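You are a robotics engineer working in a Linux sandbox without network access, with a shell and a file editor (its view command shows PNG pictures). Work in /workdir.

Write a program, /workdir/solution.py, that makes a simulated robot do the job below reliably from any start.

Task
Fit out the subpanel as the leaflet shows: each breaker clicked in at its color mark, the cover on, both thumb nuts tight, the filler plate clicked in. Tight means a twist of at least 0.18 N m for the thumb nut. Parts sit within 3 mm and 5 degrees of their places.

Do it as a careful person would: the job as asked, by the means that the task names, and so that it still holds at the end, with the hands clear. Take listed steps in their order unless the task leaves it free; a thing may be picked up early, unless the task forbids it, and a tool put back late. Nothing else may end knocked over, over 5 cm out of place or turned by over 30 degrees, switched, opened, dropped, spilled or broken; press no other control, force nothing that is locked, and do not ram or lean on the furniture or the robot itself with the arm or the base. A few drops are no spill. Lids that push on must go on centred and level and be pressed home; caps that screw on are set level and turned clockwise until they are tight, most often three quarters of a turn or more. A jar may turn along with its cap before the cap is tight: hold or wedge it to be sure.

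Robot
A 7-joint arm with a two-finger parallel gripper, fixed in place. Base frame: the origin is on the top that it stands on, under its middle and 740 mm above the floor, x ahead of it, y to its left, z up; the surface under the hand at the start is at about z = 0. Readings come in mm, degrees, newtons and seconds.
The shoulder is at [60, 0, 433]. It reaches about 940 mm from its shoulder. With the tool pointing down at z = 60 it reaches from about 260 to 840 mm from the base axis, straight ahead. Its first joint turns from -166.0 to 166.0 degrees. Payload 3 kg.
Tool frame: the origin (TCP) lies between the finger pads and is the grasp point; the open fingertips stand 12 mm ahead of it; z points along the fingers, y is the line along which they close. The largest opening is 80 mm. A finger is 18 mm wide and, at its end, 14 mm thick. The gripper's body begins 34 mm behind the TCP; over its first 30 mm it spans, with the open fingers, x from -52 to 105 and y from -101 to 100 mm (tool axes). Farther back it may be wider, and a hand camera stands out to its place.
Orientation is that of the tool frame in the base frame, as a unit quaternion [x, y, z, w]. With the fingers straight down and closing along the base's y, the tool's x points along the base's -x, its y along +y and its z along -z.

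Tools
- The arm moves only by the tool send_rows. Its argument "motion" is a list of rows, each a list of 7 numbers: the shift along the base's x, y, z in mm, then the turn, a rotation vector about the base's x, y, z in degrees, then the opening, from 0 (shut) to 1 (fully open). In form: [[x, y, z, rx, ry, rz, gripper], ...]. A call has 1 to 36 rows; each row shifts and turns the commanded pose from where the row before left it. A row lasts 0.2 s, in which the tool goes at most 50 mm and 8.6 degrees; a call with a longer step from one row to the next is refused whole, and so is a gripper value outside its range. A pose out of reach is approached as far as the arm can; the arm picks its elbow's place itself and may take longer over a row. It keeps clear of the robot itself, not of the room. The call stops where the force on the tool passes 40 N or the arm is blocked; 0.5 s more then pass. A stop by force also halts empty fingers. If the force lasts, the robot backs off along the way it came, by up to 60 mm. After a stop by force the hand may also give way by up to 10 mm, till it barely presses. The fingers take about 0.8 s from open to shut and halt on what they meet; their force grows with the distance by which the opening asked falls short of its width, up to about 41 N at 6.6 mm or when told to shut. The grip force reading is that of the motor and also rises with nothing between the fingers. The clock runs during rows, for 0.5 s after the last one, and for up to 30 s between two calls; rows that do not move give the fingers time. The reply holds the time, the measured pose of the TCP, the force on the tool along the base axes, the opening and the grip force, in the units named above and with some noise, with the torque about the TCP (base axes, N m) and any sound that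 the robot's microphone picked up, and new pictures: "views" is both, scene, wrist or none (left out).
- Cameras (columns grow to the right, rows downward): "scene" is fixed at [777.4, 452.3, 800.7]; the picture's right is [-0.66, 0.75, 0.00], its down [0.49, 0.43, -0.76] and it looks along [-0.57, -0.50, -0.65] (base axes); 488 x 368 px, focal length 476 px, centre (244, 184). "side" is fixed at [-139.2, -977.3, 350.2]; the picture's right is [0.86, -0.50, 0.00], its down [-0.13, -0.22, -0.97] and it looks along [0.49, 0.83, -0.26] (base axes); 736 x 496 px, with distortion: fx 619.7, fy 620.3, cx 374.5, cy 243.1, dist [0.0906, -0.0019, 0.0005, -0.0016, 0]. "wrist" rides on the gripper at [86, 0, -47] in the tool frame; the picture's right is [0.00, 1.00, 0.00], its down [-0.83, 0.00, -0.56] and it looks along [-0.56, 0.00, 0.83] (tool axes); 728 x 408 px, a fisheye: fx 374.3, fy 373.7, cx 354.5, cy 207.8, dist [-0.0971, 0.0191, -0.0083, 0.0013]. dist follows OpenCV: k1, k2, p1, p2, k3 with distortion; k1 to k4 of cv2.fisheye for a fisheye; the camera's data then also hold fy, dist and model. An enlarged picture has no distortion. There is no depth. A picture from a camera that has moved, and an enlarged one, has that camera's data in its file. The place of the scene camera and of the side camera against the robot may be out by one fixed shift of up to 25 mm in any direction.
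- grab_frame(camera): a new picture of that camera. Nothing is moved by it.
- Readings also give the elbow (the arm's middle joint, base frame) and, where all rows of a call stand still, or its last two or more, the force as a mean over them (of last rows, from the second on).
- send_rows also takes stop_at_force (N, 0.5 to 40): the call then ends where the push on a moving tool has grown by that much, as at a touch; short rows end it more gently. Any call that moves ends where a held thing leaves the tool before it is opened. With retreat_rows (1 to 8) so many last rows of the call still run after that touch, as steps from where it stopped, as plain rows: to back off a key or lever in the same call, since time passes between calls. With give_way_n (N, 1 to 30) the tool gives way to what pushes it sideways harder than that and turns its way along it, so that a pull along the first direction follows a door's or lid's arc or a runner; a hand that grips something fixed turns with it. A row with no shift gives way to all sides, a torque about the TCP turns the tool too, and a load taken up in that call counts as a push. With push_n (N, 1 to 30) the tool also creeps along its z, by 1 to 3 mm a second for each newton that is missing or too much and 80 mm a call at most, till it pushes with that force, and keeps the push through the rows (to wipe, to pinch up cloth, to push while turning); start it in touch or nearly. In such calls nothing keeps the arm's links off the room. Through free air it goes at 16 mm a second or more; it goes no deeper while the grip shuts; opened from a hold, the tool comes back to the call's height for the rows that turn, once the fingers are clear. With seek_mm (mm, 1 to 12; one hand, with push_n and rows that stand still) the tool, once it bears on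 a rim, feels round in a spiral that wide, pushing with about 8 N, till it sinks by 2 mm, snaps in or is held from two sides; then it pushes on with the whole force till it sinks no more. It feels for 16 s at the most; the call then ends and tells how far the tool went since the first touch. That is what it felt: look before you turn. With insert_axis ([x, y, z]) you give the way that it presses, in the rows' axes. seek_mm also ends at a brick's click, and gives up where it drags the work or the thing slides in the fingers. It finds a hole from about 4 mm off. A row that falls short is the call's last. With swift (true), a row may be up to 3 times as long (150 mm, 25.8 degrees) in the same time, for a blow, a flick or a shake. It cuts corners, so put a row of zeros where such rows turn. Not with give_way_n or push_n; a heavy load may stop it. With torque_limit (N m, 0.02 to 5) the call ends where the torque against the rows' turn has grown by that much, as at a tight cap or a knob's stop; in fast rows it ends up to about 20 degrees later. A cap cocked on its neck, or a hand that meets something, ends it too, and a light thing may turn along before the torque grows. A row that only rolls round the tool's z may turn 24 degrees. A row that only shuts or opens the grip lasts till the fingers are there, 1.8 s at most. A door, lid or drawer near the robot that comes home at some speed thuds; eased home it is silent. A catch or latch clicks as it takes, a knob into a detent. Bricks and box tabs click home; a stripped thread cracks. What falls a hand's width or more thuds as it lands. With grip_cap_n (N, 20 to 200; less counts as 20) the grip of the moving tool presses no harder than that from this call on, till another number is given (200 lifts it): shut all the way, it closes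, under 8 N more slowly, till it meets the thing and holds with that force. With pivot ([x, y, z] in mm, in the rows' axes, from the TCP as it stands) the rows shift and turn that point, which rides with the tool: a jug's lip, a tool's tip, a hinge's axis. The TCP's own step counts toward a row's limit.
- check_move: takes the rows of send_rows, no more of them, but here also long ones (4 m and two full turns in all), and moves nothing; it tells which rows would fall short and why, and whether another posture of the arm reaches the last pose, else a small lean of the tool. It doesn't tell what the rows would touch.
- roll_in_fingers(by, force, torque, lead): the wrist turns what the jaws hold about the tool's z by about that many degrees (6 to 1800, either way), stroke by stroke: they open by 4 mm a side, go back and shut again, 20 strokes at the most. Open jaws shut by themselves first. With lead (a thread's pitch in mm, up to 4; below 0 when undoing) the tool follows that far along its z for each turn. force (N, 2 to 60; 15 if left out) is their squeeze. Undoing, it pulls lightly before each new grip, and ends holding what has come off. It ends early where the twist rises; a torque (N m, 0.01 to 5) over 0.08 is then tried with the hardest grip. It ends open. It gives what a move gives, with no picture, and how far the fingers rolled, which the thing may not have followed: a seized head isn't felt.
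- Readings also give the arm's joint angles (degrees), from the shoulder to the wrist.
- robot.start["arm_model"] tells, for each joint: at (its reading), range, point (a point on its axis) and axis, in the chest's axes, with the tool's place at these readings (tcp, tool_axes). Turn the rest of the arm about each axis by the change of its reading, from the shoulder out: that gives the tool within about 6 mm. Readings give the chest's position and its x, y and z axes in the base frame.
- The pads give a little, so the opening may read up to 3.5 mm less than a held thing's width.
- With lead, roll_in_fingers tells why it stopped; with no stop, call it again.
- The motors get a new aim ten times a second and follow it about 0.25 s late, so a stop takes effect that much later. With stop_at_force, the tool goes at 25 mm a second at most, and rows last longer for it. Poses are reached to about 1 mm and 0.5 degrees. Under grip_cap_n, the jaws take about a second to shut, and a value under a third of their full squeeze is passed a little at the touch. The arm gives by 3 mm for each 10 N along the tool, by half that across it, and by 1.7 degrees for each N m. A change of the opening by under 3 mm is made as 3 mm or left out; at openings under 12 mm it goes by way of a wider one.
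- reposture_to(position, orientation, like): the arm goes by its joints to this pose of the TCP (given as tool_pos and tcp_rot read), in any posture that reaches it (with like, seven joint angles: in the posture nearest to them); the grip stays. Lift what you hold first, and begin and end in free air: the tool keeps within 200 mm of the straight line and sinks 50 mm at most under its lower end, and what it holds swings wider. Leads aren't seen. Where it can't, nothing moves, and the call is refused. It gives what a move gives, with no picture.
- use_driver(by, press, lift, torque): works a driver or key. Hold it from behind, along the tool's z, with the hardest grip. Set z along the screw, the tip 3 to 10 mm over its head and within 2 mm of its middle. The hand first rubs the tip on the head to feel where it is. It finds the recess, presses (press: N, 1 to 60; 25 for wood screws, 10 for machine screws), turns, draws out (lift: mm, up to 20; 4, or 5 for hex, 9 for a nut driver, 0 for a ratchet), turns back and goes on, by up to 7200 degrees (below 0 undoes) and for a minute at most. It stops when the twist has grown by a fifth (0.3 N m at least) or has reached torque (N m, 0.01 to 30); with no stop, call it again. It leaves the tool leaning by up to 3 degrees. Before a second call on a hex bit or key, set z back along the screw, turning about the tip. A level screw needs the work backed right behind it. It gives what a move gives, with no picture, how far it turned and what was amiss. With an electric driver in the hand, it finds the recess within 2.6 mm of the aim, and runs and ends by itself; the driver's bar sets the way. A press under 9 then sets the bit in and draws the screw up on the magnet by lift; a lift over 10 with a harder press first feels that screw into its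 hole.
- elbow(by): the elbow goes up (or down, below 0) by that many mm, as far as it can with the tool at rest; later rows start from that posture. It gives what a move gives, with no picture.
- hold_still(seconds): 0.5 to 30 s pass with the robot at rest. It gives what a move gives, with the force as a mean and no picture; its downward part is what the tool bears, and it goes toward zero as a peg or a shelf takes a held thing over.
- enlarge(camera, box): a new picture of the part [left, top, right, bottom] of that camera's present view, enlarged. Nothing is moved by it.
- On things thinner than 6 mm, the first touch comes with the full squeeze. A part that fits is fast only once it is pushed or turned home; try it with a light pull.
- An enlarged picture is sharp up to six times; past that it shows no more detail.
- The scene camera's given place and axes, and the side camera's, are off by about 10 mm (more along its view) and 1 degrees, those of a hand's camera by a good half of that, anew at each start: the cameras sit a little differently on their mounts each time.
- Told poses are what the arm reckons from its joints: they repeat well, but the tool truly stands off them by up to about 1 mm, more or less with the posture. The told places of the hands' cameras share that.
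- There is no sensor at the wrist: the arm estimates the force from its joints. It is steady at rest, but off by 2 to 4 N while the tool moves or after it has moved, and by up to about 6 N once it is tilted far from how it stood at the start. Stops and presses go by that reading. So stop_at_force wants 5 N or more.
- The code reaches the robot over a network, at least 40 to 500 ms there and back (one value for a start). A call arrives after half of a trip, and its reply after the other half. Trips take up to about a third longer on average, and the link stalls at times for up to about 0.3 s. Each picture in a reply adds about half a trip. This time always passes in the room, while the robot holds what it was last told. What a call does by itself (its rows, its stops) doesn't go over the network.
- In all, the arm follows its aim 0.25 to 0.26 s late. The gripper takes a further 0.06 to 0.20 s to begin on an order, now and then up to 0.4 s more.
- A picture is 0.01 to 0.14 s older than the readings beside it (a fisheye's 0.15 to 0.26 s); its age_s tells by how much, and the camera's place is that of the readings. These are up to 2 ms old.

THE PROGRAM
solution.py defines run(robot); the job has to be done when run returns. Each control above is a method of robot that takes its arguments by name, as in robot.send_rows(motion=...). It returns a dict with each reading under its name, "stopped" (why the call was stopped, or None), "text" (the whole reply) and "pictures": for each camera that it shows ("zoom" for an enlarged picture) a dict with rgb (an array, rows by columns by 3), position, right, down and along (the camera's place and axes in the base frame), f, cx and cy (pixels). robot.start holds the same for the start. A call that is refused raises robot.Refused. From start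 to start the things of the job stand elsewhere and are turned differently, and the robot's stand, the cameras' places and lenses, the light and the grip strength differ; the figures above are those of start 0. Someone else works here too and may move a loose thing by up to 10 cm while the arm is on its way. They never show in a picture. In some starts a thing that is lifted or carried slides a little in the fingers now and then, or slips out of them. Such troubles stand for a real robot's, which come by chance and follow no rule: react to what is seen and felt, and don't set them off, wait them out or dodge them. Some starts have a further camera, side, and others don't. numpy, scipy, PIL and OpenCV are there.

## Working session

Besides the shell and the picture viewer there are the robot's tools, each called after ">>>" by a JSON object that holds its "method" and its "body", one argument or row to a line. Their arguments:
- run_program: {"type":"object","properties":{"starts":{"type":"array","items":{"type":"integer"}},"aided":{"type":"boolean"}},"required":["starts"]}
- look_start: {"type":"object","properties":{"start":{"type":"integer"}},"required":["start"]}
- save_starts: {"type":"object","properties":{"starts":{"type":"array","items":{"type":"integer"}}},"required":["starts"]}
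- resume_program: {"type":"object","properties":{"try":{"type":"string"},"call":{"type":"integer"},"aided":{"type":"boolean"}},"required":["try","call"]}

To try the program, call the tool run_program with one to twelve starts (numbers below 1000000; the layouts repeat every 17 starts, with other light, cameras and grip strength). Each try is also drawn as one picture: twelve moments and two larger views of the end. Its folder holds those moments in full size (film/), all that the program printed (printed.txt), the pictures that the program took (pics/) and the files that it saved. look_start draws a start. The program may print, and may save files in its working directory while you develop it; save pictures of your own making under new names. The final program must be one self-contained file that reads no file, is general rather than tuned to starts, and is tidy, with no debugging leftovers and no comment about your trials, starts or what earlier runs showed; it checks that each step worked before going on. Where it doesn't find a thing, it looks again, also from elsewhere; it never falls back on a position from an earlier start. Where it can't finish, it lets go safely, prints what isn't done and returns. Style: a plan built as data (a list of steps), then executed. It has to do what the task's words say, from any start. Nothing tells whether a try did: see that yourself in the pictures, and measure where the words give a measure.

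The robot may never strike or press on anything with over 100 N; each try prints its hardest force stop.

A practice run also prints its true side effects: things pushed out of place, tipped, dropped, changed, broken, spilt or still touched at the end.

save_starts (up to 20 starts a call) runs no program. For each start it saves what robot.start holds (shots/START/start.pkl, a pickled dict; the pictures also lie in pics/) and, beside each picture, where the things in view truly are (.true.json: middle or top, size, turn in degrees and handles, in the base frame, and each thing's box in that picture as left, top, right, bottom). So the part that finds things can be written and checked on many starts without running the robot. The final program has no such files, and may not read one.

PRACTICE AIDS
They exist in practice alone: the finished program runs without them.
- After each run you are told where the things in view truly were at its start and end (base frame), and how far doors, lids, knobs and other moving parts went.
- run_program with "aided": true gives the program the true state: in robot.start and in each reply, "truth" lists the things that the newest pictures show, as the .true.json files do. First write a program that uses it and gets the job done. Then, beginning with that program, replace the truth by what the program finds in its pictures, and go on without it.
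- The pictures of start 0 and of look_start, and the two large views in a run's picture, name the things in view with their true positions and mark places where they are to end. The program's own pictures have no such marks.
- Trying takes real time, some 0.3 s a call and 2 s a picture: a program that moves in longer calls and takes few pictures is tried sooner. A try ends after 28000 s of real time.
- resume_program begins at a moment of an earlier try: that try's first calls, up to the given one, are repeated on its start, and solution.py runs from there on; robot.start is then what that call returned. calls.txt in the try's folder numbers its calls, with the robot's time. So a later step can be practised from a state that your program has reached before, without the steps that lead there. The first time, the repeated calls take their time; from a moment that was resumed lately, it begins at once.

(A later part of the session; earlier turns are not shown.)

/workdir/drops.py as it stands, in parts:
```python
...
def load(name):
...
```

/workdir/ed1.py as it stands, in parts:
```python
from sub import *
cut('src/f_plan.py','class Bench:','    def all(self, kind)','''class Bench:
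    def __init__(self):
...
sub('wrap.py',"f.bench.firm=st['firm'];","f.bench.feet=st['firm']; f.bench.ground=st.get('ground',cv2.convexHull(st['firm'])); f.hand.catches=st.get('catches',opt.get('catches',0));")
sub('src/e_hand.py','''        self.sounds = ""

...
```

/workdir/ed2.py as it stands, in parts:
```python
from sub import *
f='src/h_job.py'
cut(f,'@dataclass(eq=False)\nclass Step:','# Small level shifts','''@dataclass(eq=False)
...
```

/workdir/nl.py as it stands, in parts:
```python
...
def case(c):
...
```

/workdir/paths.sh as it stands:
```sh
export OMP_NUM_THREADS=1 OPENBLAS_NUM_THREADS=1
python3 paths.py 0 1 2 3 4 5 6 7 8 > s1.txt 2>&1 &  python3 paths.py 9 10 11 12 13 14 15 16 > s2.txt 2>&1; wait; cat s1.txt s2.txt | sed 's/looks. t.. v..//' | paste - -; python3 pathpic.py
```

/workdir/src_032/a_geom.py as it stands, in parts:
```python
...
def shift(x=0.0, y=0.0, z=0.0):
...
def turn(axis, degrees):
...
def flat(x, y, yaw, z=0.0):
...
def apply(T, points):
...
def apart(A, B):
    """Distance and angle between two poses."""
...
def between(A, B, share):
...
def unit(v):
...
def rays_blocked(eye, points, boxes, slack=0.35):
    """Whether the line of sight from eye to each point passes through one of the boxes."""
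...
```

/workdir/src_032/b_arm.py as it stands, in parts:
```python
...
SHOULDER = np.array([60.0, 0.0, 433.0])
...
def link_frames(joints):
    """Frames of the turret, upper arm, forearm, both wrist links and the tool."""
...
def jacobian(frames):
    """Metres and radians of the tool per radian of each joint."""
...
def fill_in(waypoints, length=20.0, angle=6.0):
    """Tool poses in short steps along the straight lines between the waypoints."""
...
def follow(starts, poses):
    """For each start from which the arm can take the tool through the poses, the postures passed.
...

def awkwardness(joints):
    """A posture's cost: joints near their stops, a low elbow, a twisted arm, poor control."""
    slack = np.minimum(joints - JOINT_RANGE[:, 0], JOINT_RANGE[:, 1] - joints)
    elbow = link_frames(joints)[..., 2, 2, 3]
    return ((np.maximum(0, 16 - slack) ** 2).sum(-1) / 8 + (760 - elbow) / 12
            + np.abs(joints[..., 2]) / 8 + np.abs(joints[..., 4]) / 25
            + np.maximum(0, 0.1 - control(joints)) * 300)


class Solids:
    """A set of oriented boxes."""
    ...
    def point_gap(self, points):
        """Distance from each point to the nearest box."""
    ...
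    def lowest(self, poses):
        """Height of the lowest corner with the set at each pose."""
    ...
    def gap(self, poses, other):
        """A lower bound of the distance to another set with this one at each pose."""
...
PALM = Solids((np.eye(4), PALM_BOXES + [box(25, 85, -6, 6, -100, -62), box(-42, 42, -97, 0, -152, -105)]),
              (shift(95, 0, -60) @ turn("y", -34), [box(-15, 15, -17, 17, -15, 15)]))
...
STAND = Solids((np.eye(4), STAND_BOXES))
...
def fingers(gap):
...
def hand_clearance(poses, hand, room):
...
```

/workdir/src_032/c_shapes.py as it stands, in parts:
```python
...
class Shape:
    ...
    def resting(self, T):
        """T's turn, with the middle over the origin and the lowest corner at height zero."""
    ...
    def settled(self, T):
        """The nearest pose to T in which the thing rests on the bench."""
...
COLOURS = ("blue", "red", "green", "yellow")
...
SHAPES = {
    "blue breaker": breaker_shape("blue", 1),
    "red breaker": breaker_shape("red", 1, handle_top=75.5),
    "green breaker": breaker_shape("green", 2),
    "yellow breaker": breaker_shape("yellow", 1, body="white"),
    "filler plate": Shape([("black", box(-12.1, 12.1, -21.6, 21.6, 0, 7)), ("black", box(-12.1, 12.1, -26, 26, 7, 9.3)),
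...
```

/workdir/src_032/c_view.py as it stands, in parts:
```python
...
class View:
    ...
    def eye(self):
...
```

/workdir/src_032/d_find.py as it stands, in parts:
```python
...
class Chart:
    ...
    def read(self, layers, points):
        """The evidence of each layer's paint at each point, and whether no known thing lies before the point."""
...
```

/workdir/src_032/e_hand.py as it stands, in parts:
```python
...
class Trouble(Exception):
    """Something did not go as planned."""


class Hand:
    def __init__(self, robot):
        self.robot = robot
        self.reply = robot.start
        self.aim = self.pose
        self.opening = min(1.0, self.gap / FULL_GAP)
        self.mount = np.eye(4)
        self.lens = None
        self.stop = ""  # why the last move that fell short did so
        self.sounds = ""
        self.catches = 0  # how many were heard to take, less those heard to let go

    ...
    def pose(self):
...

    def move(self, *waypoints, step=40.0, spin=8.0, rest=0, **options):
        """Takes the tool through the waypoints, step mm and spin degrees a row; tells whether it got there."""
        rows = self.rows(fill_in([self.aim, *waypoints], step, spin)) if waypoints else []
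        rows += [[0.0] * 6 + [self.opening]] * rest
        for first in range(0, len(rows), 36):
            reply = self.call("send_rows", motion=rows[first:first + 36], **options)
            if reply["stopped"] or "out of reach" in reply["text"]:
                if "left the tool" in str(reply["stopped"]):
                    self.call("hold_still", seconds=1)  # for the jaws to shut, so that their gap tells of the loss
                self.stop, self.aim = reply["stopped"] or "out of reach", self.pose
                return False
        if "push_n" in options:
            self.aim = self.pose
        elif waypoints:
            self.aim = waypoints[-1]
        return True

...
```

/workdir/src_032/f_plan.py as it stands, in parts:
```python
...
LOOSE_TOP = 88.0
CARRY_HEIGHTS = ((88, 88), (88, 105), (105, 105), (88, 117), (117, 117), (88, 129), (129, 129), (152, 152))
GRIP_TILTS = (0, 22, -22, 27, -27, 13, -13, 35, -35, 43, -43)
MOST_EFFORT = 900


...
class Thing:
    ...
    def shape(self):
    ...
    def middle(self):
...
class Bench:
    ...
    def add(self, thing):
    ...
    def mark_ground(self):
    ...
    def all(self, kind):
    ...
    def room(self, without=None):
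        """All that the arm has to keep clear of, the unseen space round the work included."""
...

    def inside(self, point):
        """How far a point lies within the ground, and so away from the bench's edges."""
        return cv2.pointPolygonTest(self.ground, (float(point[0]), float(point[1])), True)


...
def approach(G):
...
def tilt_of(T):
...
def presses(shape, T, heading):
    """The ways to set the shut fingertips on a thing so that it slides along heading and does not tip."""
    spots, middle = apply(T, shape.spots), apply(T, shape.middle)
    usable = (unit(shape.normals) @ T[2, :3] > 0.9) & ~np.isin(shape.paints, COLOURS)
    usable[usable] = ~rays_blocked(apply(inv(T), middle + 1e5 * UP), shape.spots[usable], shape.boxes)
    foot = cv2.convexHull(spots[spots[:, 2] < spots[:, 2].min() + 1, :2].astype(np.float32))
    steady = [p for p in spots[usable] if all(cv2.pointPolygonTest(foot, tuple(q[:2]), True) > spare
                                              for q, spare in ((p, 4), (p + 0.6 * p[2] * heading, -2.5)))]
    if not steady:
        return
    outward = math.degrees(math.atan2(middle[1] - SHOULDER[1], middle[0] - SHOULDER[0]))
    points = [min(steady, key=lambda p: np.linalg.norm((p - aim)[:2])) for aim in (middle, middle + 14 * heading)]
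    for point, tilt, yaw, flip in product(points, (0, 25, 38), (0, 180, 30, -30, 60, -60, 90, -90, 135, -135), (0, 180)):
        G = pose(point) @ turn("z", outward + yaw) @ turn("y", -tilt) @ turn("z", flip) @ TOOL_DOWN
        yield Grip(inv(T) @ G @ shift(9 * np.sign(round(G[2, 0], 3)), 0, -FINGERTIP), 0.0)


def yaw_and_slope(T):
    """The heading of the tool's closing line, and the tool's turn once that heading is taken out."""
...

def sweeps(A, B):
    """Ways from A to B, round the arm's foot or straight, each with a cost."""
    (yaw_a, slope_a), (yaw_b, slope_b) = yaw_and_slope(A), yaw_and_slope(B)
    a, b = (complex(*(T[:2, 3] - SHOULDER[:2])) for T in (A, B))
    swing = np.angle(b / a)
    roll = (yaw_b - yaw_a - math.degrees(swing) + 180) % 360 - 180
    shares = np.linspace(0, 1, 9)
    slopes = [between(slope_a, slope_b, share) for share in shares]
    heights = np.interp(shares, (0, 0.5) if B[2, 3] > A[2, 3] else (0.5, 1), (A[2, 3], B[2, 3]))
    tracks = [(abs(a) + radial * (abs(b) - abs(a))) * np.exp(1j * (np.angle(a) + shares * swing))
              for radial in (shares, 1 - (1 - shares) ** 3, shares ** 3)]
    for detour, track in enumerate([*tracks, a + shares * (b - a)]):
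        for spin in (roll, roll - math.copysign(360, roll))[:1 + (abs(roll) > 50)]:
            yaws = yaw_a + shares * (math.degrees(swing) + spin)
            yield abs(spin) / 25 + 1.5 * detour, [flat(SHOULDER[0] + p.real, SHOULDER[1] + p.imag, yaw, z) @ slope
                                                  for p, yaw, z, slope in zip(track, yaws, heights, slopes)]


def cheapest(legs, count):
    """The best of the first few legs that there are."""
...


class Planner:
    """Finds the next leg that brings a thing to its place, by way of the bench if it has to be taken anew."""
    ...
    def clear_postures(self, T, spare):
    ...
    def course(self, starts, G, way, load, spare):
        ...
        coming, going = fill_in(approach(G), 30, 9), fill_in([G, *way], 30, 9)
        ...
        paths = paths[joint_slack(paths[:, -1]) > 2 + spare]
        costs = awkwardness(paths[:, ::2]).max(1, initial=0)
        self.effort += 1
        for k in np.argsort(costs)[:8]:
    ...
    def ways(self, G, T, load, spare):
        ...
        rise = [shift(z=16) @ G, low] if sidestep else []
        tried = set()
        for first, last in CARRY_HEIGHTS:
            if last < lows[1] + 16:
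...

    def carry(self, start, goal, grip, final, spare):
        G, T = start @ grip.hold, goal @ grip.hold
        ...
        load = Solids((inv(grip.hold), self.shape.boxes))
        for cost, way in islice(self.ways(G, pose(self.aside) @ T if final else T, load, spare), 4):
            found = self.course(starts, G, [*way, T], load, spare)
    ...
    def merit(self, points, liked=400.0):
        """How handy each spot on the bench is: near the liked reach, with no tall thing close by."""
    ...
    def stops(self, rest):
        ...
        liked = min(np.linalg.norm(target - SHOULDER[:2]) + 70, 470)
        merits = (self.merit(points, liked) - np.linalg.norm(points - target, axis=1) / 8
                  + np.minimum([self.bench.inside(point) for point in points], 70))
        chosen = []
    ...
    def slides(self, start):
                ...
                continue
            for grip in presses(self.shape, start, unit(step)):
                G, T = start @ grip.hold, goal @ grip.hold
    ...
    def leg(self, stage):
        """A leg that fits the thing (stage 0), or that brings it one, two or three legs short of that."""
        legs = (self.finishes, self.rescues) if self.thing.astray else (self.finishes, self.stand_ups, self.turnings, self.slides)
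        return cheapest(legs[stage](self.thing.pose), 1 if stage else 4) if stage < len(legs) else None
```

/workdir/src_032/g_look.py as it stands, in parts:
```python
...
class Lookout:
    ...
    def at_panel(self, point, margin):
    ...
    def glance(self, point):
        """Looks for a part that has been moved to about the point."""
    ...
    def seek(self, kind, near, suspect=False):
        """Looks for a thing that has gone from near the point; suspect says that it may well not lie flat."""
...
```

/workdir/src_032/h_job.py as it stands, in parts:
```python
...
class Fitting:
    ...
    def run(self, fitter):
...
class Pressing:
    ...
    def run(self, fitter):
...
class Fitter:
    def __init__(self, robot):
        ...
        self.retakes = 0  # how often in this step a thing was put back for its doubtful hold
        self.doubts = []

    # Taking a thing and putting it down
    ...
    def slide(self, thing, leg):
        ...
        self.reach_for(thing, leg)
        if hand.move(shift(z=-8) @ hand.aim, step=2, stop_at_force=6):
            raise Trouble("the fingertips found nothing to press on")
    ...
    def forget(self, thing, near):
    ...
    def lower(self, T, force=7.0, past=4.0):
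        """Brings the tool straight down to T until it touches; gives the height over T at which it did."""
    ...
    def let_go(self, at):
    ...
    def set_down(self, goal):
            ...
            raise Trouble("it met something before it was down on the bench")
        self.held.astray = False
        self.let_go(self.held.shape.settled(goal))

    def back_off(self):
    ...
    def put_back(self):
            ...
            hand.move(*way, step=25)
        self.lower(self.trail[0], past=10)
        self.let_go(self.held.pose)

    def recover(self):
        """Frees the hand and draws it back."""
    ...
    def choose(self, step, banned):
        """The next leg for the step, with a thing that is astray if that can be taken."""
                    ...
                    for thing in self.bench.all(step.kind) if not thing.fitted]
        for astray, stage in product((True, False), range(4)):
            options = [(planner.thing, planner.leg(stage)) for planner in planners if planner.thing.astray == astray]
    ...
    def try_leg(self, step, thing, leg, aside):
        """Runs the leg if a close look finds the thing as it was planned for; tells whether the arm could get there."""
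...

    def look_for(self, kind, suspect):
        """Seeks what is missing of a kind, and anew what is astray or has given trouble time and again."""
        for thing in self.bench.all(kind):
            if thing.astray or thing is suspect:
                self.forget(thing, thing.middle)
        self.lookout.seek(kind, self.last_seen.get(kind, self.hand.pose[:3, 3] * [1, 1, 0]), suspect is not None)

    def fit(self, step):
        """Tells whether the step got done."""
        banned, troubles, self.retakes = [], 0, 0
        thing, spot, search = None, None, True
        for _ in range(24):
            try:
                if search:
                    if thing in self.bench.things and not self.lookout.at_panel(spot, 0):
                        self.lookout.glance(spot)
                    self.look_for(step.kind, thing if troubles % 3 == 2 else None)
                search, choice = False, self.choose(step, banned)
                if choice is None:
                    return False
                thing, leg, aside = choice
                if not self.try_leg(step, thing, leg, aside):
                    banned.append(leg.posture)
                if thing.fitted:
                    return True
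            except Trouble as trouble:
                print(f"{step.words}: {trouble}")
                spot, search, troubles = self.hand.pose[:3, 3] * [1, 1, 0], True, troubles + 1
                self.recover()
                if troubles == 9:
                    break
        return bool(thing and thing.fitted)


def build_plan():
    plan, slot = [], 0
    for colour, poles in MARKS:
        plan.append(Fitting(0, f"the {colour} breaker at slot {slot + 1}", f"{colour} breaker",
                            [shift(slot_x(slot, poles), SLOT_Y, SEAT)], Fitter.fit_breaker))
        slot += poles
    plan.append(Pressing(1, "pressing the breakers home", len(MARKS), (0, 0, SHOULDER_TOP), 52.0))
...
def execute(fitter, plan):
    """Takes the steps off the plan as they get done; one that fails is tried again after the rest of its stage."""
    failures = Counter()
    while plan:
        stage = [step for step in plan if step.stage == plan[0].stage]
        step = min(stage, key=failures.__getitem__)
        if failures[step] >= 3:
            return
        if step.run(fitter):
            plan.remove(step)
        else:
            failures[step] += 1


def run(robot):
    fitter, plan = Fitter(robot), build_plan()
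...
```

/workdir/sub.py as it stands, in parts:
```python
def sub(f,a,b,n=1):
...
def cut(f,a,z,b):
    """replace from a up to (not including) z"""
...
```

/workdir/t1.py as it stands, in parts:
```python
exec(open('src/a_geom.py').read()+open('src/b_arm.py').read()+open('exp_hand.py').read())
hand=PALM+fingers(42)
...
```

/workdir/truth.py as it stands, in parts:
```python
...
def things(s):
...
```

View /workdir/pics.png

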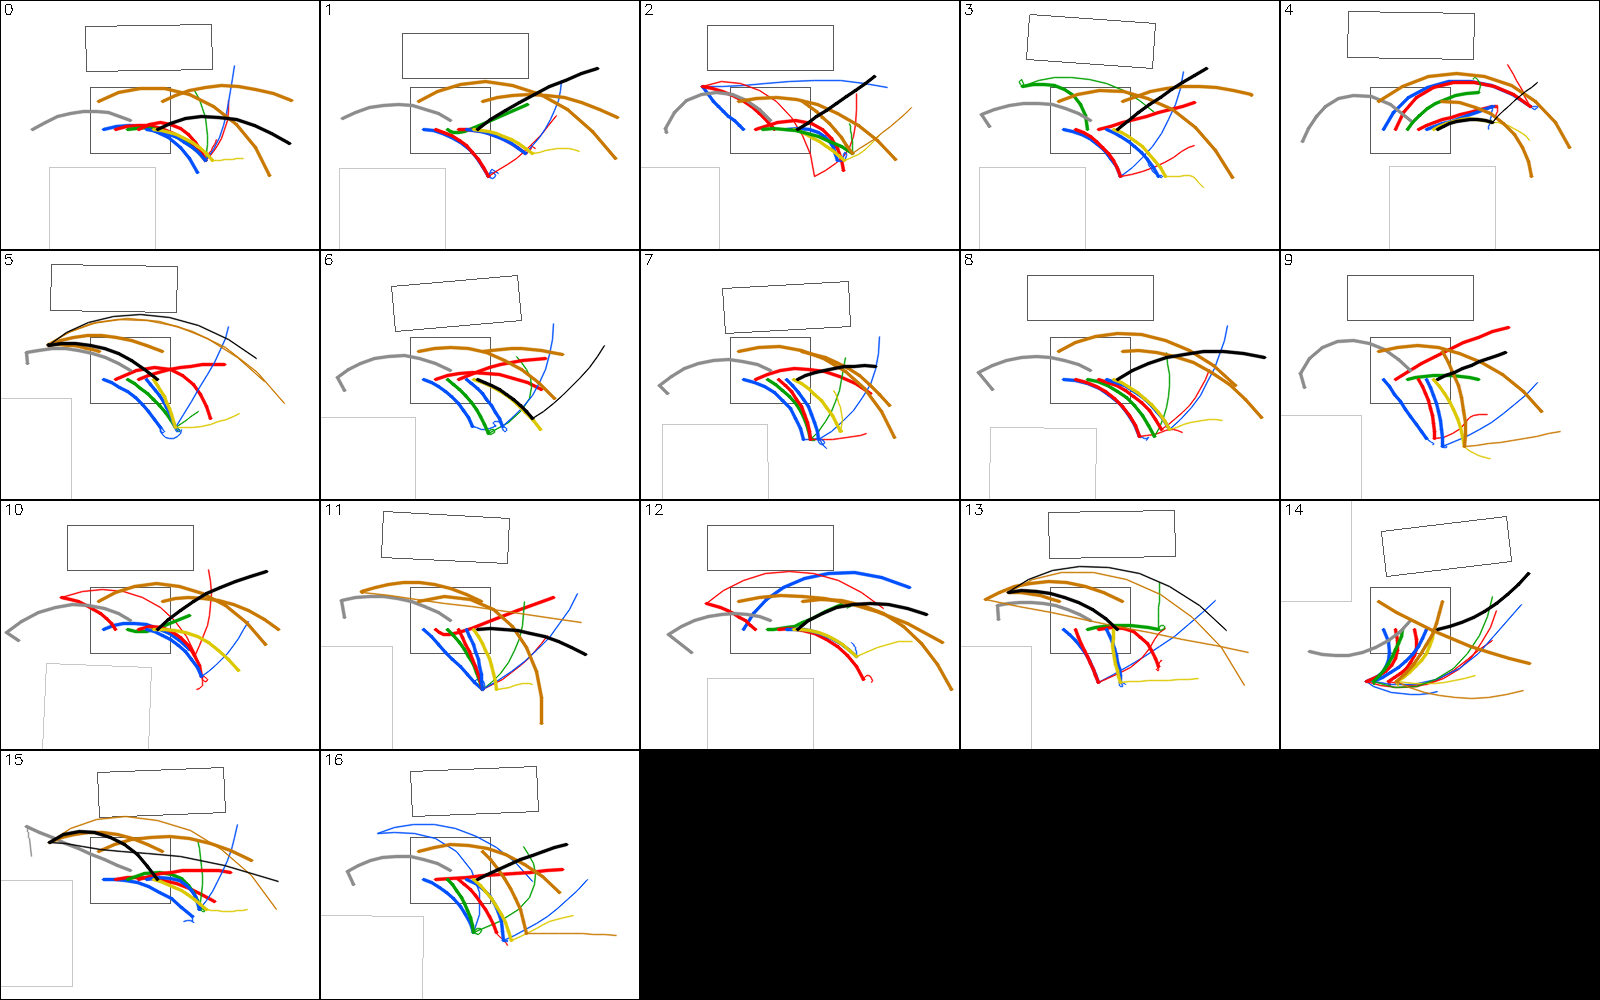

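```bash
cd /workdir; cat sub.py; cat > ed7.py <<'E'
from sub import *
sub('src/f_plan.py','''    def inside(self, point):''','''    def exposure(self, tracks):
        """For how many millimetres of each level track a thing that fell would be hard to get back."""
        points = np.concatenate([tracks, np.full_like(tracks[..., :1], 5)], -1)
        leaflet, panel = (Solids(*[(thing.pose, thing.shape.bulk) for thing in self.all(kind)]).point_gap(points)
                          for kind in ("leaflet", "panel"))
        hazard = np.clip(1.7 - leaflet / 100, 0, 1) + 0.4 * np.clip(1 - panel / 40, 0, 1)
        return (np.linalg.norm(np.gradient(tracks, axis=-2), axis=-1) * hazard).sum(-1)

    def inside(self, point):''')
cut('src/f_plan.py','def sweeps(A, B):','def cheapest(','''def sweeps(A, B, bench):
    """Ways from A to B, round the arm's foot, straight or bowed, each with a cost; their height is left at zero."""
    (yaw_a, slope_a), (yaw_b, slope_b) = yaw_and_slope(A), yaw_and_slope(B)
    a, b = (complex(*(T[:2, 3] - SHOULDER[:2])) for T in (A, B))
    swing = np.angle(b / a)
    roll = (yaw_b - yaw_a - math.degrees(swing) + 180) % 360 - 180
    slopes = [between(slope_a, slope_b, share) for share in SHARES]
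    tracks = np.array([*[(abs(a) + radial * (abs(b) - abs(a))) * np.exp(1j * (np.angle(a) + SHARES * swing))
                         for radial in (SHARES, 1 - (1 - SHARES) ** 3, SHARES ** 3)],
                       *[a + (b - a) * (SHARES + 1j * bow * np.sin(math.pi * SHARES)) for bow in (0, 0.12, -0.12)]])
    tracks = np.dstack([tracks.real, tracks.imag]) + SHOULDER[:2]
    for track, cost in zip(tracks, np.arange(len(tracks)) + bench.exposure(tracks) / 10):
        for spin in (roll, roll - math.copysign(360, roll))[:1 + (abs(roll) > 50)]:
            yaws = yaw_a + SHARES * (math.degrees(swing) + spin)
            yield cost + abs(spin) / 25, np.array([flat(*p, yaw) @ slope for p, yaw, slope in zip(track, yaws, slopes)])


''')
sub('src/f_plan.py','MOST_EFFORT = 900\n','SHARES = np.linspace(0, 1, 9)\nMOST_EFFORT = 1200\n')
cut('src/f_plan.py','''        tried = set()
        for first, last in CARRY_HEIGHTS:''','''    def carry(self, start''','''        ends = [(first - lows[0] + G[2, 3], last - lows[1] + T[2, 3], (first + last) / 60)
                for first, last in CARRY_HEIGHTS if last >= lows[1] + 16]
        for cost, sweep in sorted(sweeps(low, T, self.bench), key=lambda entry: entry[0]):
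            for first, last, fine in ends:
                sweep[:, 2, 3] = np.interp(SHARES, (0, 0.5) if last > first else (0.5, 1), (first, last))
                poses = fill_in(sweep, 25, 10)
                if load.lowest(poses).min() > LOOSE_TOP - 25 and carried.gap(poses, self.room).min() > 10 + spare:
                    yield cost + fine, [*rise, *sweep]
                    break

''')
sub('src/f_plan.py','load, spare), 4):','load, spare), 6):')
sub('src/f_plan.py','''        merits = (self.merit(points, liked) - np.linalg.norm(points - target, axis=1) / 8
''','''        exposure = sum(self.bench.exposure(np.linspace(points, end, 12, axis=1)) for end in (self.thing.middle[:2], target))
        merits = (self.merit(points, liked) - np.linalg.norm(points - target, axis=1) / 8 - exposure / 2.5
''')
sub('src/f_plan.py','''        costs = awkwardness(paths[:, ::2]).max(1, initial=0)
''','''        costs = awkwardness(paths[:, ::2]).max(1, initial=0) + 60 * np.maximum(0, hurry(paths[:, -4:]) - 0.35).max(1, initial=0)
''')
sub('src/b_arm.py','''def awkwardness(joints):''','''def hurry(joints):
    """How many degrees the busiest joint turns for each millimetre that the tool sinks."""
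    return np.degrees(np.abs(np.linalg.pinv(jacobian(link_frames(joints)))[..., 2]).max(-1)) / 1000


def awkwardness(joints):''')
E
PYTHONPATH=. python3 ed7.py && bash paths.sh
```

```text
def sub(f,a,b,n=1):
    f='/workdir/'+f; s=open(f).read(); assert s.count(a)>=1,(f,a); open(f,'w').write(s.replace(a,b) if n==0 else s.replace(a,b,n))
def cut(f,a,z,b):
    """replace from a up to (not including) z"""
    f='/workdir/'+f; s=open(f).read(); i=s.index(a); j=s.index(z,i+1) if z else len(s); open(f,'w').write(s[:i]+b+s[j:])
0  b:F r:HUF g:UF r:UF b:UF y:F c:F t:F t:F f:F t661 cpu30 	    b0.50 r0.42 g0.53 r0.48 b0.34 y0.95 c0.23 t0.30 t0.30 f0.49
1  b:HUF r:UF g:F r:F b:HUF y:UF c:F t:F t:F f:F t807 cpu113 	    b0.53 r0.46 g0.70 r0.33 b0.30 y0.28 c0.16 t0.27 t0.20 f0.32
2  b:UF r:F g:DFAIL r:HUF b:DUF y:UF g:DHUF c:F t:F t:UF f:DF t884 cpu26 	    b0.29 r0.26 r0.28 b0.20 y0.19 g0.24 c0.13 t0.33 t0.15 f0.17
3  b:UF r:UF g:HUF r:F b:HUF y:UF c:F t:F t:F f:F t835 cpu34 	    b0.48 r0.41 g0.31 r0.27 b0.23 y0.28 c0.36 t0.28 t0.28 f0.27
4  b:UF r:UF g:UF r:HUF b:DHUF y:UF c:F t:F t:F f:UF t878 cpu36 	    b0.20 r0.17 g0.34 r0.44 b0.43 y0.42 c0.28 t0.13 t0.34 f0.34
5  b:HUF r:F g:DDHUF r:F b:DHUF y:UF c:F t:UF t:UF f:UF t913 cpu30 	    b0.24 r0.23 g0.23 r0.20 b0.19 y0.18 c0.18 t0.20 t0.15 f0.17
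6  b:HUF r:F g:HUF r:F b:HUF y:F c:F t:F t:F f:UF t808 cpu45 	    b0.24 r0.37 g0.34 r0.25 b0.23 y0.22 c0.14 t0.27 t0.16 f0.20
7  b:UF r:F g:HUF r:UF b:HUF y:HUF c:F t:F t:F f:F t849 cpu28 	    b0.45 r0.61 g0.29 r0.22 b0.23 y0.27 c0.22 t0.26 t0.26 f0.26
8  b:UF r:UF g:UF r:UF b:UF y:UF c:F t:F t:F f:F t798 cpu27 	    b0.35 r0.34 g0.33 r0.25 b0.30 y0.28 c0.28 t0.25 t0.28 f0.27
9  b:UF r:F g:F r:UF b:HUF y:UF c:F t:F t:UF f:F t782 cpu21 	    b0.31 r0.27 g0.24 r0.22 b0.21 y0.20 c0.13 t0.23 t0.15 f0.19
10  b:F r:HUF g:F r:HUF b:UF y:F c:F t:F t:F f:F t673 cpu52 	    b0.63 r0.97 g0.52 r0.46 b0.49 y0.26 c0.18 t0.28 t0.33 f0.32
11  b:UF r:F g:UF r:UF b:UF y:UF c:F t:F t:UF f:F t772 cpu19 	    b0.25 r0.24 g0.30 r0.20 b0.19 y0.18 c0.19 t0.27 t0.15 f0.17
12  b:F r:UF g:UF r:UF b:HUF y:UF c:F t:F t:F f:F t798 cpu32 	    b0.57 r0.24 g0.33 r0.35 b0.40 y0.24 c0.28 t0.23 t0.33 f0.39
13  b:UF r:UF g:HUF r:HUF b:HUF y:UF c:F t:UF t:UF f:UF t922 cpu33 	    b0.34 r0.29 g0.22 r0.21 b0.19 y0.18 c0.19 t0.20 t0.15 f0.17
14  b:UF r:UF g:FAIL r:HUF b:UF y:HUF g:DHUF c:F t:F t:UF f:F t902 cpu38 	    b0.30 r0.27 r0.31 b0.28 y0.27 g0.25 c0.21 t0.46 t0.20 f0.18
15  b:UF r:F g:HUF r:F b:UF y:UF c:UF t:F t:UF f:UF t816 cpu28 	    b0.30 r0.27 g0.28 r0.22 b0.21 y0.20 c0.21 t0.30 t0.16 f0.19
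16  b:HUF r:F g:HUF r:UF b:UF y:UF c:F t:F t:UF f:F t851 cpu33 	    b0.34 r0.47 g0.24 r0.27 b0.25 y0.23 c0.14 t0.26 t0.17 f0.22
```

View /workdir/pics.png

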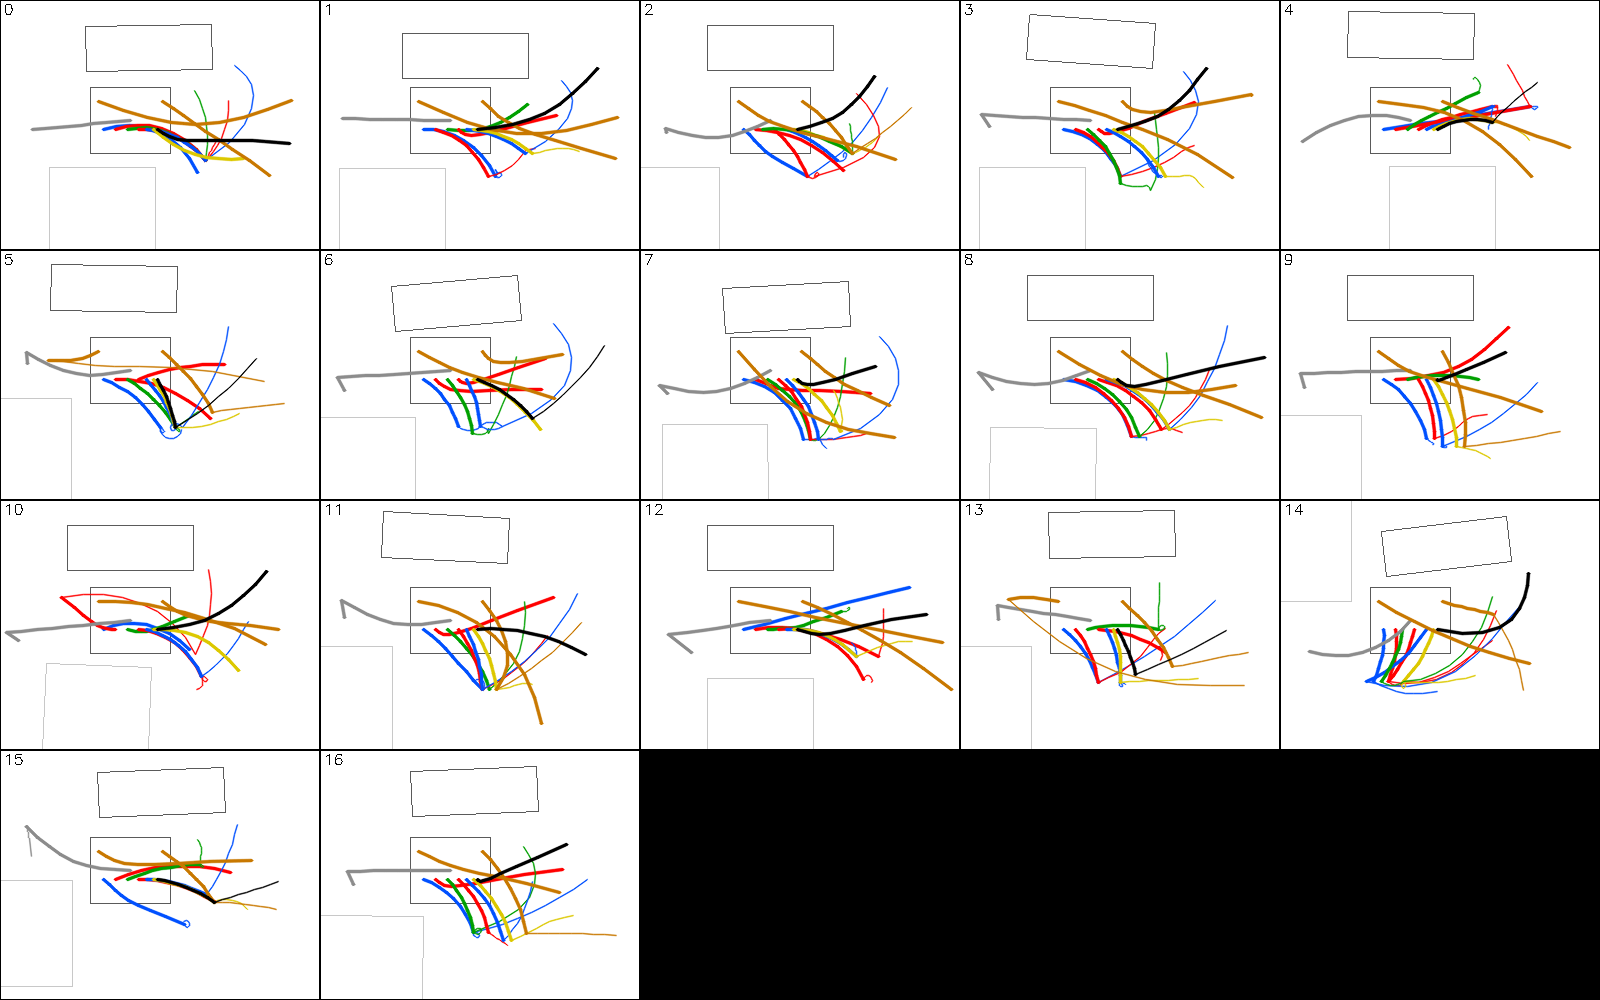

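```bash
cd /workdir; cat > ed8.py <<'E'
from sub import *
sub('src/e_hand.py','''    """Something did not go as planned."""
''','''    """Something did not go as planned."""


class Knock(Trouble):
    """A gentle move ran into something hard."""
''')
sub('src/e_hand.py','''        rows = self.rows(fill_in([self.aim, *waypoints], step, spin)) if waypoints else []
''','''        if "stop_at_force" in options:
            step = min(step, self.gentle_step(waypoints))
        rows = self.rows(fill_in([self.aim, *waypoints], step, spin)) if waypoints else []
''')
sub('src/e_hand.py','''self.pose
                return False
''','''self.pose
                if "passed its limit" in self.stop and options.get("stop_at_force", options.get("push_n", 40)) < 20:
                    raise Knock("it met something hard")
                return False
''')
sub('src/e_hand.py','''    def move(self, *waypoints''','''    def gentle_step(self, waypoints):
        """The longest row with which the joints turn slowly enough to halt softly at a touch."""
        most = hurry(np.vstack([self.joints, *follow(self.joints, fill_in([self.aim, *waypoints], 12))])).max()
        return math.inf if most < 0.35 else max(1.0, 1.4 / most)

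    def move(self, *waypoints''')
sub('src/h_job.py','''        self.held.astray = False
        self.let_go(self.held.shape.settled(goal))
''','''        rest = self.held.shape.settled(goal)
        self.held.astray = apart(rest, goal)[1] > 7
        self.let_go(goal if self.held.astray else rest)
''')
sub('src/h_job.py','''        self.lower(self.trail[0], past=10)
''','''        with suppress(Knock):
            self.lower(self.trail[0], past=10)
''')
cut('src/h_job.py','    def look_for(self','def build_plan','''    def look_for(self, kind, suspect):
        """Seeks what is missing of a kind, and anew what is astray or has given trouble time and again."""
        doubtful = [thing for thing in self.bench.all(kind) if thing.astray or thing is suspect]
        for thing in doubtful:
            self.forget(thing, thing.middle)
        self.lookout.seek(kind, self.last_seen.get(kind, self.hand.pose[:3, 3] * [1, 1, 0]), bool(doubtful))

    def fit(self, step):
        """Tells whether the step got done."""
        banned, troubles, self.retakes = [], 0, 0
        thing, leg, spot, search = None, None, None, True
        for _ in range(30):
            try:
                if spot is not None and thing in self.bench.things and not self.lookout.at_panel(spot, 0):
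                    self.lookout.glance(spot)
                if search:
                    self.look_for(step.kind, thing if troubles % 3 == 2 else None)
                spot, choice = None, self.choose(step, banned)
                if choice is None:
                    return False
                thing, leg, aside = choice
                before = thing.pose
                if not self.try_leg(step, thing, leg, aside):
                    banned.append(leg.posture)
                if thing.fitted:
                    return True
                search = thing.astray and thing.pose is not before
            except Trouble as trouble:
                print(f"{step.words}: {trouble}")
                spot, search, troubles = self.hand.pose[:3, 3] * [1, 1, 0], True, troubles + 1
                self.recover()
                if isinstance(trouble, Knock) and leg:
                    banned.append(leg.posture)
                    troubles += 3
                if troubles >= 12:
                    break
        return bool(thing and thing.fitted)


''')
sub('src/h_job.py','product((True, False), range(4))','product((True, False), range(5))')
sub('src/f_plan.py','''        """A leg that fits the thing (stage 0), or that brings it one, two or three legs short of that."""
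        legs = (self.finishes, self.rescues) if self.thing.astray else (self.finishes, self.stand_ups, self.turnings, self.slides)
        return cheapest(legs[stage](self.thing.pose), 1 if stage else 4) if stage < len(legs) else None
''','''        """A leg that fits the thing (stage 0), or that brings it nearer to that by ever more roundabout means."""
        means = ((self.finishes, self.rescues, self.slides) if self.thing.astray
                 else (self.finishes, self.stand_ups, self.turnings, self.slides, self.rescues))
        return cheapest(means[stage](self.thing.pose), 1 if stage else 4) if stage < len(means) else None
''')
E
PYTHONPATH=. python3 ed8.py; grep -n 'def presses' -A18 src/f_plan.py | head -5
```

```text
167:def presses(shape, T, heading):
168-    """The ways to set the shut fingertips on a thing so that it slides along heading and does not tip."""
169-    spots, middle = apply(T, shape.spots), apply(T, shape.middle)
170-    usable = (unit(shape.normals) @ T[2, :3] > 0.9) & ~np.isin(shape.paints, COLOURS)
171-    usable[usable] = ~rays_blocked(apply(inv(T), middle + 1e5 * UP), shape.spots[usable], shape.boxes)
```

```bash
cd /workdir; cat > ed9.py <<'E'
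from sub import *
cut('src/f_plan.py','def presses(','    outward = math.degrees','''def steady_spots(shape, T, heading):
    """The spots on a resting thing by which it slides along heading and does not tip."""
    spots = apply(T, shape.spots)
    usable = (unit(shape.normals) @ T[2, :3] > 0.9) & ~np.isin(shape.paints, COLOURS)
    usable[usable] = ~rays_blocked(shape.middle + 1e5 * T[2, :3], shape.spots[usable], shape.boxes)
    foot = cv2.convexHull(spots[spots[:, 2] < spots[:, 2].min() + 1, :2].astype(np.float32))
    return [p for p in spots[usable] if all(cv2.pointPolygonTest(foot, tuple(q[:2]), True) > spare
                                            for q, spare in ((p, 4), (p + 0.6 * p[2] * heading, -2.5)))]


def presses(thing, heading):
    """The ways to set the shut fingertips on a thing to slide it along heading; one that is astray is raked by its top."""
    T, middle = thing.pose, thing.middle
    spots = apply(T, thing.shape.spots)
    steady = list(spots[spots[:, 2] > spots[:, 2].max() - 2]) if thing.astray else steady_spots(thing.shape, T, heading)
    if not steady:
        return
''')
sub('src/f_plan.py','presses(self.shape, start, unit(step))','presses(self.thing, unit(step))')
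sub('src/h_job.py','hand.move(shift(z=-8) @ hand.aim, step=2','hand.move(shift(z=-12) @ hand.aim, step=2')
sub('src/h_job.py','product((True, False), range(5))','product((True, False), range(5 if self.rounds[step] > 1 else 4))')
sub('src/h_job.py','''        banned, troubles, self.retakes = [], 0, 0
''','''        self.rounds[step] += 1
        banned, troubles, self.retakes = [], 0, 0
''')
sub('src/h_job.py','''        self.doubts = []
''','''        self.rounds = Counter()  # how often each step has been begun
        self.doubts = []
''')
cut('src/h_job.py','    failures = Counter()','def run(robot)','''    while plan:
        stage = [step for step in plan if step.stage == plan[0].stage]
        step = min(stage, key=fitter.rounds.__getitem__)
        if fitter.rounds[step] == 3:
            return
        fitter.rounds[step] += 1
        if step.run(fitter):
            plan.remove(step)


''')
sub('src/h_job.py','''        self.rounds[step] += 1
        banned''','''        banned''')
sub('nl.py','range(4)','range(5)')
E
PYTHONPATH=. python3 ed9.py; python3 nl.py c d a b | grep -v '^\[' | grep -v '^ \['
```

```text
c filler plate True [[ -0.53  -0.84   0.13 172.12]
0 grips
0 False 0 0.0; 1 False 0 1.5; 2 False 0 0.0; 3 False 0 0.0; 4 False 0 0.0; 
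d blue breaker False [[   0.01   -0.      1.   -262.4 ]
20 grips
0 False 0 0.0; 1 False 0 0.2; 2 False 0 0.3; 3 False 0 0.0; 4 True 4 4.6; 
a filler plate False [[ -0.07  -1.     0.    14.47]
44 grips
0 False 0 0.0; 1 False 0 1.1; 2 False 0 0.2; 3 False 0 4.6; 4 False 0 1.9; 
b thumb nut False [[  0.    -1.     0.    71.95]
132 grips
0 False 0 0.2; 1 False 0 2.2; 2 False 0 0.1; 3 False 0 0.0; 4 False 0 4.7; 
```

```bash
cd /workdir; cat > t22.py <<'E'
exec(open('nl.py').read().split("if __name__")[0])
b,P,step,th=case('c'); pl=Planner(b,th,[P@p for p in step.places]); start=th.pose
steps = np.array([turn("z", angle)[:3, 0] * length for angle in range(0, 360, 20) for length in (30, 55, 80)])
here=th.middle; gains = pl.merit((here + steps)[:, :2]) - pl.merit(here[None, :2])
body = Solids((np.eye(4), th.shape.boxes)); gap=min(6.0, body.gap(start[None], pl.room)[0] - 1); print(gap,np.sort(gains)[-5:],b.inside(here))
for s in steps[np.argsort(-gains)][:6]:
    goal=pose(s)@start; print((P[:3,:3].T@s).round(),b.inside(here+s),body.gap(fill_in([start, goal], 8), pl.room).min())
    rows=[]
    for g in presses(th,unit(s)):
        G=start@g.hold; poses=fill_in(approach(G),14); j=fingers(0)
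        rows.append((round(hand_clearance(poses,PALM,pl.room).min()),round(j.gap(poses,pl.room).min()),len(pl.clear_postures(G,0)),round(tilt_of(G))))
    print(sorted(rows,reverse=True)[:6])
E
python3 t22.py
```

```text
0.47915030733871333 [11.82 14.02 20.72 21.07 21.6 ] 124.52635850520569
[  0. -80.   0.] 204.27443706305687 -22.655542432132666
[(13, 14, 20, 25), (13, 12, 20, 25), (2, 16, 18, 38), (1, 14, 18, 38), (-4, 14, 18, 25), (-4, 12, 17, 25)]
[  0. -55.   0.] 179.35316251372836 -22.64655737617791
[(13, 14, 20, 25), (13, 12, 20, 25), (2, 16, 18, 38), (1, 14, 18, 38), (-4, 14, 18, 25), (-4, 12, 17, 25)]
[ 28. -75.   0.] 201.6347560296673 -22.723883582306513
[(13, 14, 20, 25), (13, 12, 20, 25), (2, 16, 18, 38), (1, 14, 18, 38), (-4, 14, 18, 25), (-4, 12, 17, 25)]
[ 19. -52.   0.] 177.53835853341988 -22.649068811461206
[(13, 14, 20, 25), (13, 12, 20, 25), (2, 16, 18, 38), (1, 14, 18, 38), (-4, 14, 18, 25), (-4, 12, 17, 25)]
[  0. -30.   0.] 154.4318879643999 -4.246805172128667
[(13, 14, 20, 25), (13, 12, 20, 25), (2, 16, 18, 38), (1, 14, 18, 38), (-4, 14, 18, 25), (-4, 12, 17, 25)]
[-10. -28.   0.] 151.81470743675663 -3.687584216837166
[(13, 14, 20, 25), (13, 12, 20, 25), (2, 16, 18, 38), (1, 14, 18, 38), (-4, 14, 18, 25), (-4, 12, 17, 25)]
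```

```bash
cd /workdir; cat > around.py <<'E'
exec(open('dev.py').read())
L=pickle.load(open('layouts.pkl','rb')); rng=np.random.default_rng(int(sys.argv[1])); out=[]
plan=[s for s in build_plan() if isinstance(s,Fitting)]
t00=time.time()
while time.time()-t00<float(sys.argv[2]):
    s=rng.integers(17); k=rng.choice([3,4,5,7,8,9,9]); b=Bench()
    for kind,T in L[s]: b.add(Thing(kind,T))
    b.mark_ground(); P=b.all('panel')[0].pose
    for st in plan[:k+1]:
        th=[t for t in b.all(st.kind) if not t.fitted][0]
        if st is not plan[k]: th.pose=P@st.places[0]; th.fitted=True
    for t in b.all(st.kind):
        if t is not th and not t.fitted: b.things.remove(t)
    sh=th.shape
    while True:
        xy=rng.uniform([-260,-230],[260,200]); rests=list(sh.rests[:3])+(sh.rests[3:] if rng.random()<.2 else [])+([sh.resting(turn('x',129))] if 'filler' in th.kind else [])
        r=rng.integers(len(rests)); T=P@flat(*xy,rng.uniform(0,360))@rests[r]
        if Solids((np.eye(4),sh.boxes)).gap(T[None],b.room(th))[0]>2: break
    th.pose=T; th.astray='filler' in th.kind and r==len(rests)-1; seq='A' if th.astray else ''; t0=time.time(); ok=False
    for n in range(7):
        pl=Planner(b,th,[P@p for p in st.places]); leg=None
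        for stage in range(5):
            leg=pl.leg(stage)
            if leg: break
        if not leg: break
        seq+=str(stage)
        if leg.final: ok=True; break
        th.pose=leg.goal; th.astray=apart(sh.settled(leg.goal),leg.goal)[1]>7
    out.append((s,th.kind,xy,r,ok,seq)); lf=Solids((b.all('leaflet')[0].pose,SHAPES['leaflet'].bulk)).point_gap(apply(P,[*xy,5]))
    if not ok: print(s,th.kind[:6],xy.round(),'rest',r,seq,f'leaflet {lf:.0f} stand {STAND.point_gap(apply(P,[*xy,80])):.0f} reach {np.linalg.norm((apply(P,[*xy,0])-SHOULDER)[:2]):.0f} {time.time()-t0:.0f}s',flush=True)
print(len(out),sum(o[4] for o in out)); pickle.dump(out,open(f'/tmp/around{sys.argv[1]}.pkl','wb'))
E
export OMP_NUM_THREADS=1 OPENBLAS_NUM_THREADS=1; python3 around.py 1 400 > s1.txt 2>&1 & python3 around.py 2 400 > s2.txt 2>&1; wait; cat s1.txt s2.txt | sort -k2,2 | cut -c1-120
```

```text
30 17
37 22
14 blue b [ -52. -187.] rest 4 4444444 leaflet 334 stand 289 reach 450 26s
1 filler [195. -50.] rest 3 A1111111 leaflet 189 stand 239 reach 399 11s
1 filler [242.  67.] rest 1 4444444 leaflet 72 stand 345 reach 505 239s
13 filler [  13. -166.] rest 3 A1111111 leaflet 376 stand 211 reach 334 11s
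14 filler [-203.   71.] rest 1  leaflet 144 stand 0 reach 151 1s
15 filler [-201.  -30.] rest 0  leaflet 228 stand 5 reach 240 7s
15 filler [-216.  -94.] rest 3 A leaflet 293 stand 0 reach 175 8s
2 filler [-231.   95.] rest 1  leaflet 74 stand 253 reach 352 1s
3 filler [ 190. -217.] rest 1 4444444 leaflet 390 stand 208 reach 342 260s
4 filler [ 76. 177.] rest 3 A leaflet 29 stand 330 reach 429 4s
4 filler [-129. -198.] rest 1  leaflet 407 stand 59 reach 283 1s
5 filler [  61. -162.] rest 3 A2111111 leaflet 357 stand 259 reach 383 13s
5 filler [233. 184.] rest 3 A1111111 leaflet 79 stand 513 reach 722 10s
7 filler [-214. -165.] rest 0  leaflet 295 stand 15 reach 130 12s
8 filler [-240. -186.] rest 2  leaflet 354 stand 4 reach 160 1s
0 thumb  [ 100. -160.] rest 0  leaflet 327 stand 18 reach 175 8s
1 thumb  [  17. -162.] rest 0  leaflet 301 stand 35 reach 189 8s
12 thumb  [ 175. -206.] rest 0  leaflet 372 stand 33 reach 183 10s
12 thumb  [-147. -206.] rest 0  leaflet 372 stand 0 reach 177 7s
14 thumb  [-184.   68.] rest 0  leaflet 131 stand 12 reach 165 7s
2 thumb  [-223.  -96.] rest 0  leaflet 263 stand 62 reach 173 9s
4 thumb  [ -37. -187.] rest 0  leaflet 395 stand 0 reach 196 7s
4 thumb  [ 247. -157.] rest 0  leaflet 362 stand 0 reach 131 7s
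5 thumb  [-182.  -44.] rest 0  leaflet 243 stand 53 reach 292 8s
6 thumb  [-258. -139.] rest 0  leaflet 279 stand 19 reach 112 7s
7 thumb  [-137. -159.] rest 0  leaflet 282 stand 21 reach 113 7s
7 thumb  [-178.  179.] rest 0  leaflet 23 stand 359 reach 452 7s
4 yellow [ 205. -100.] rest 0  leaflet 304 stand 53 reach 155 3s
```

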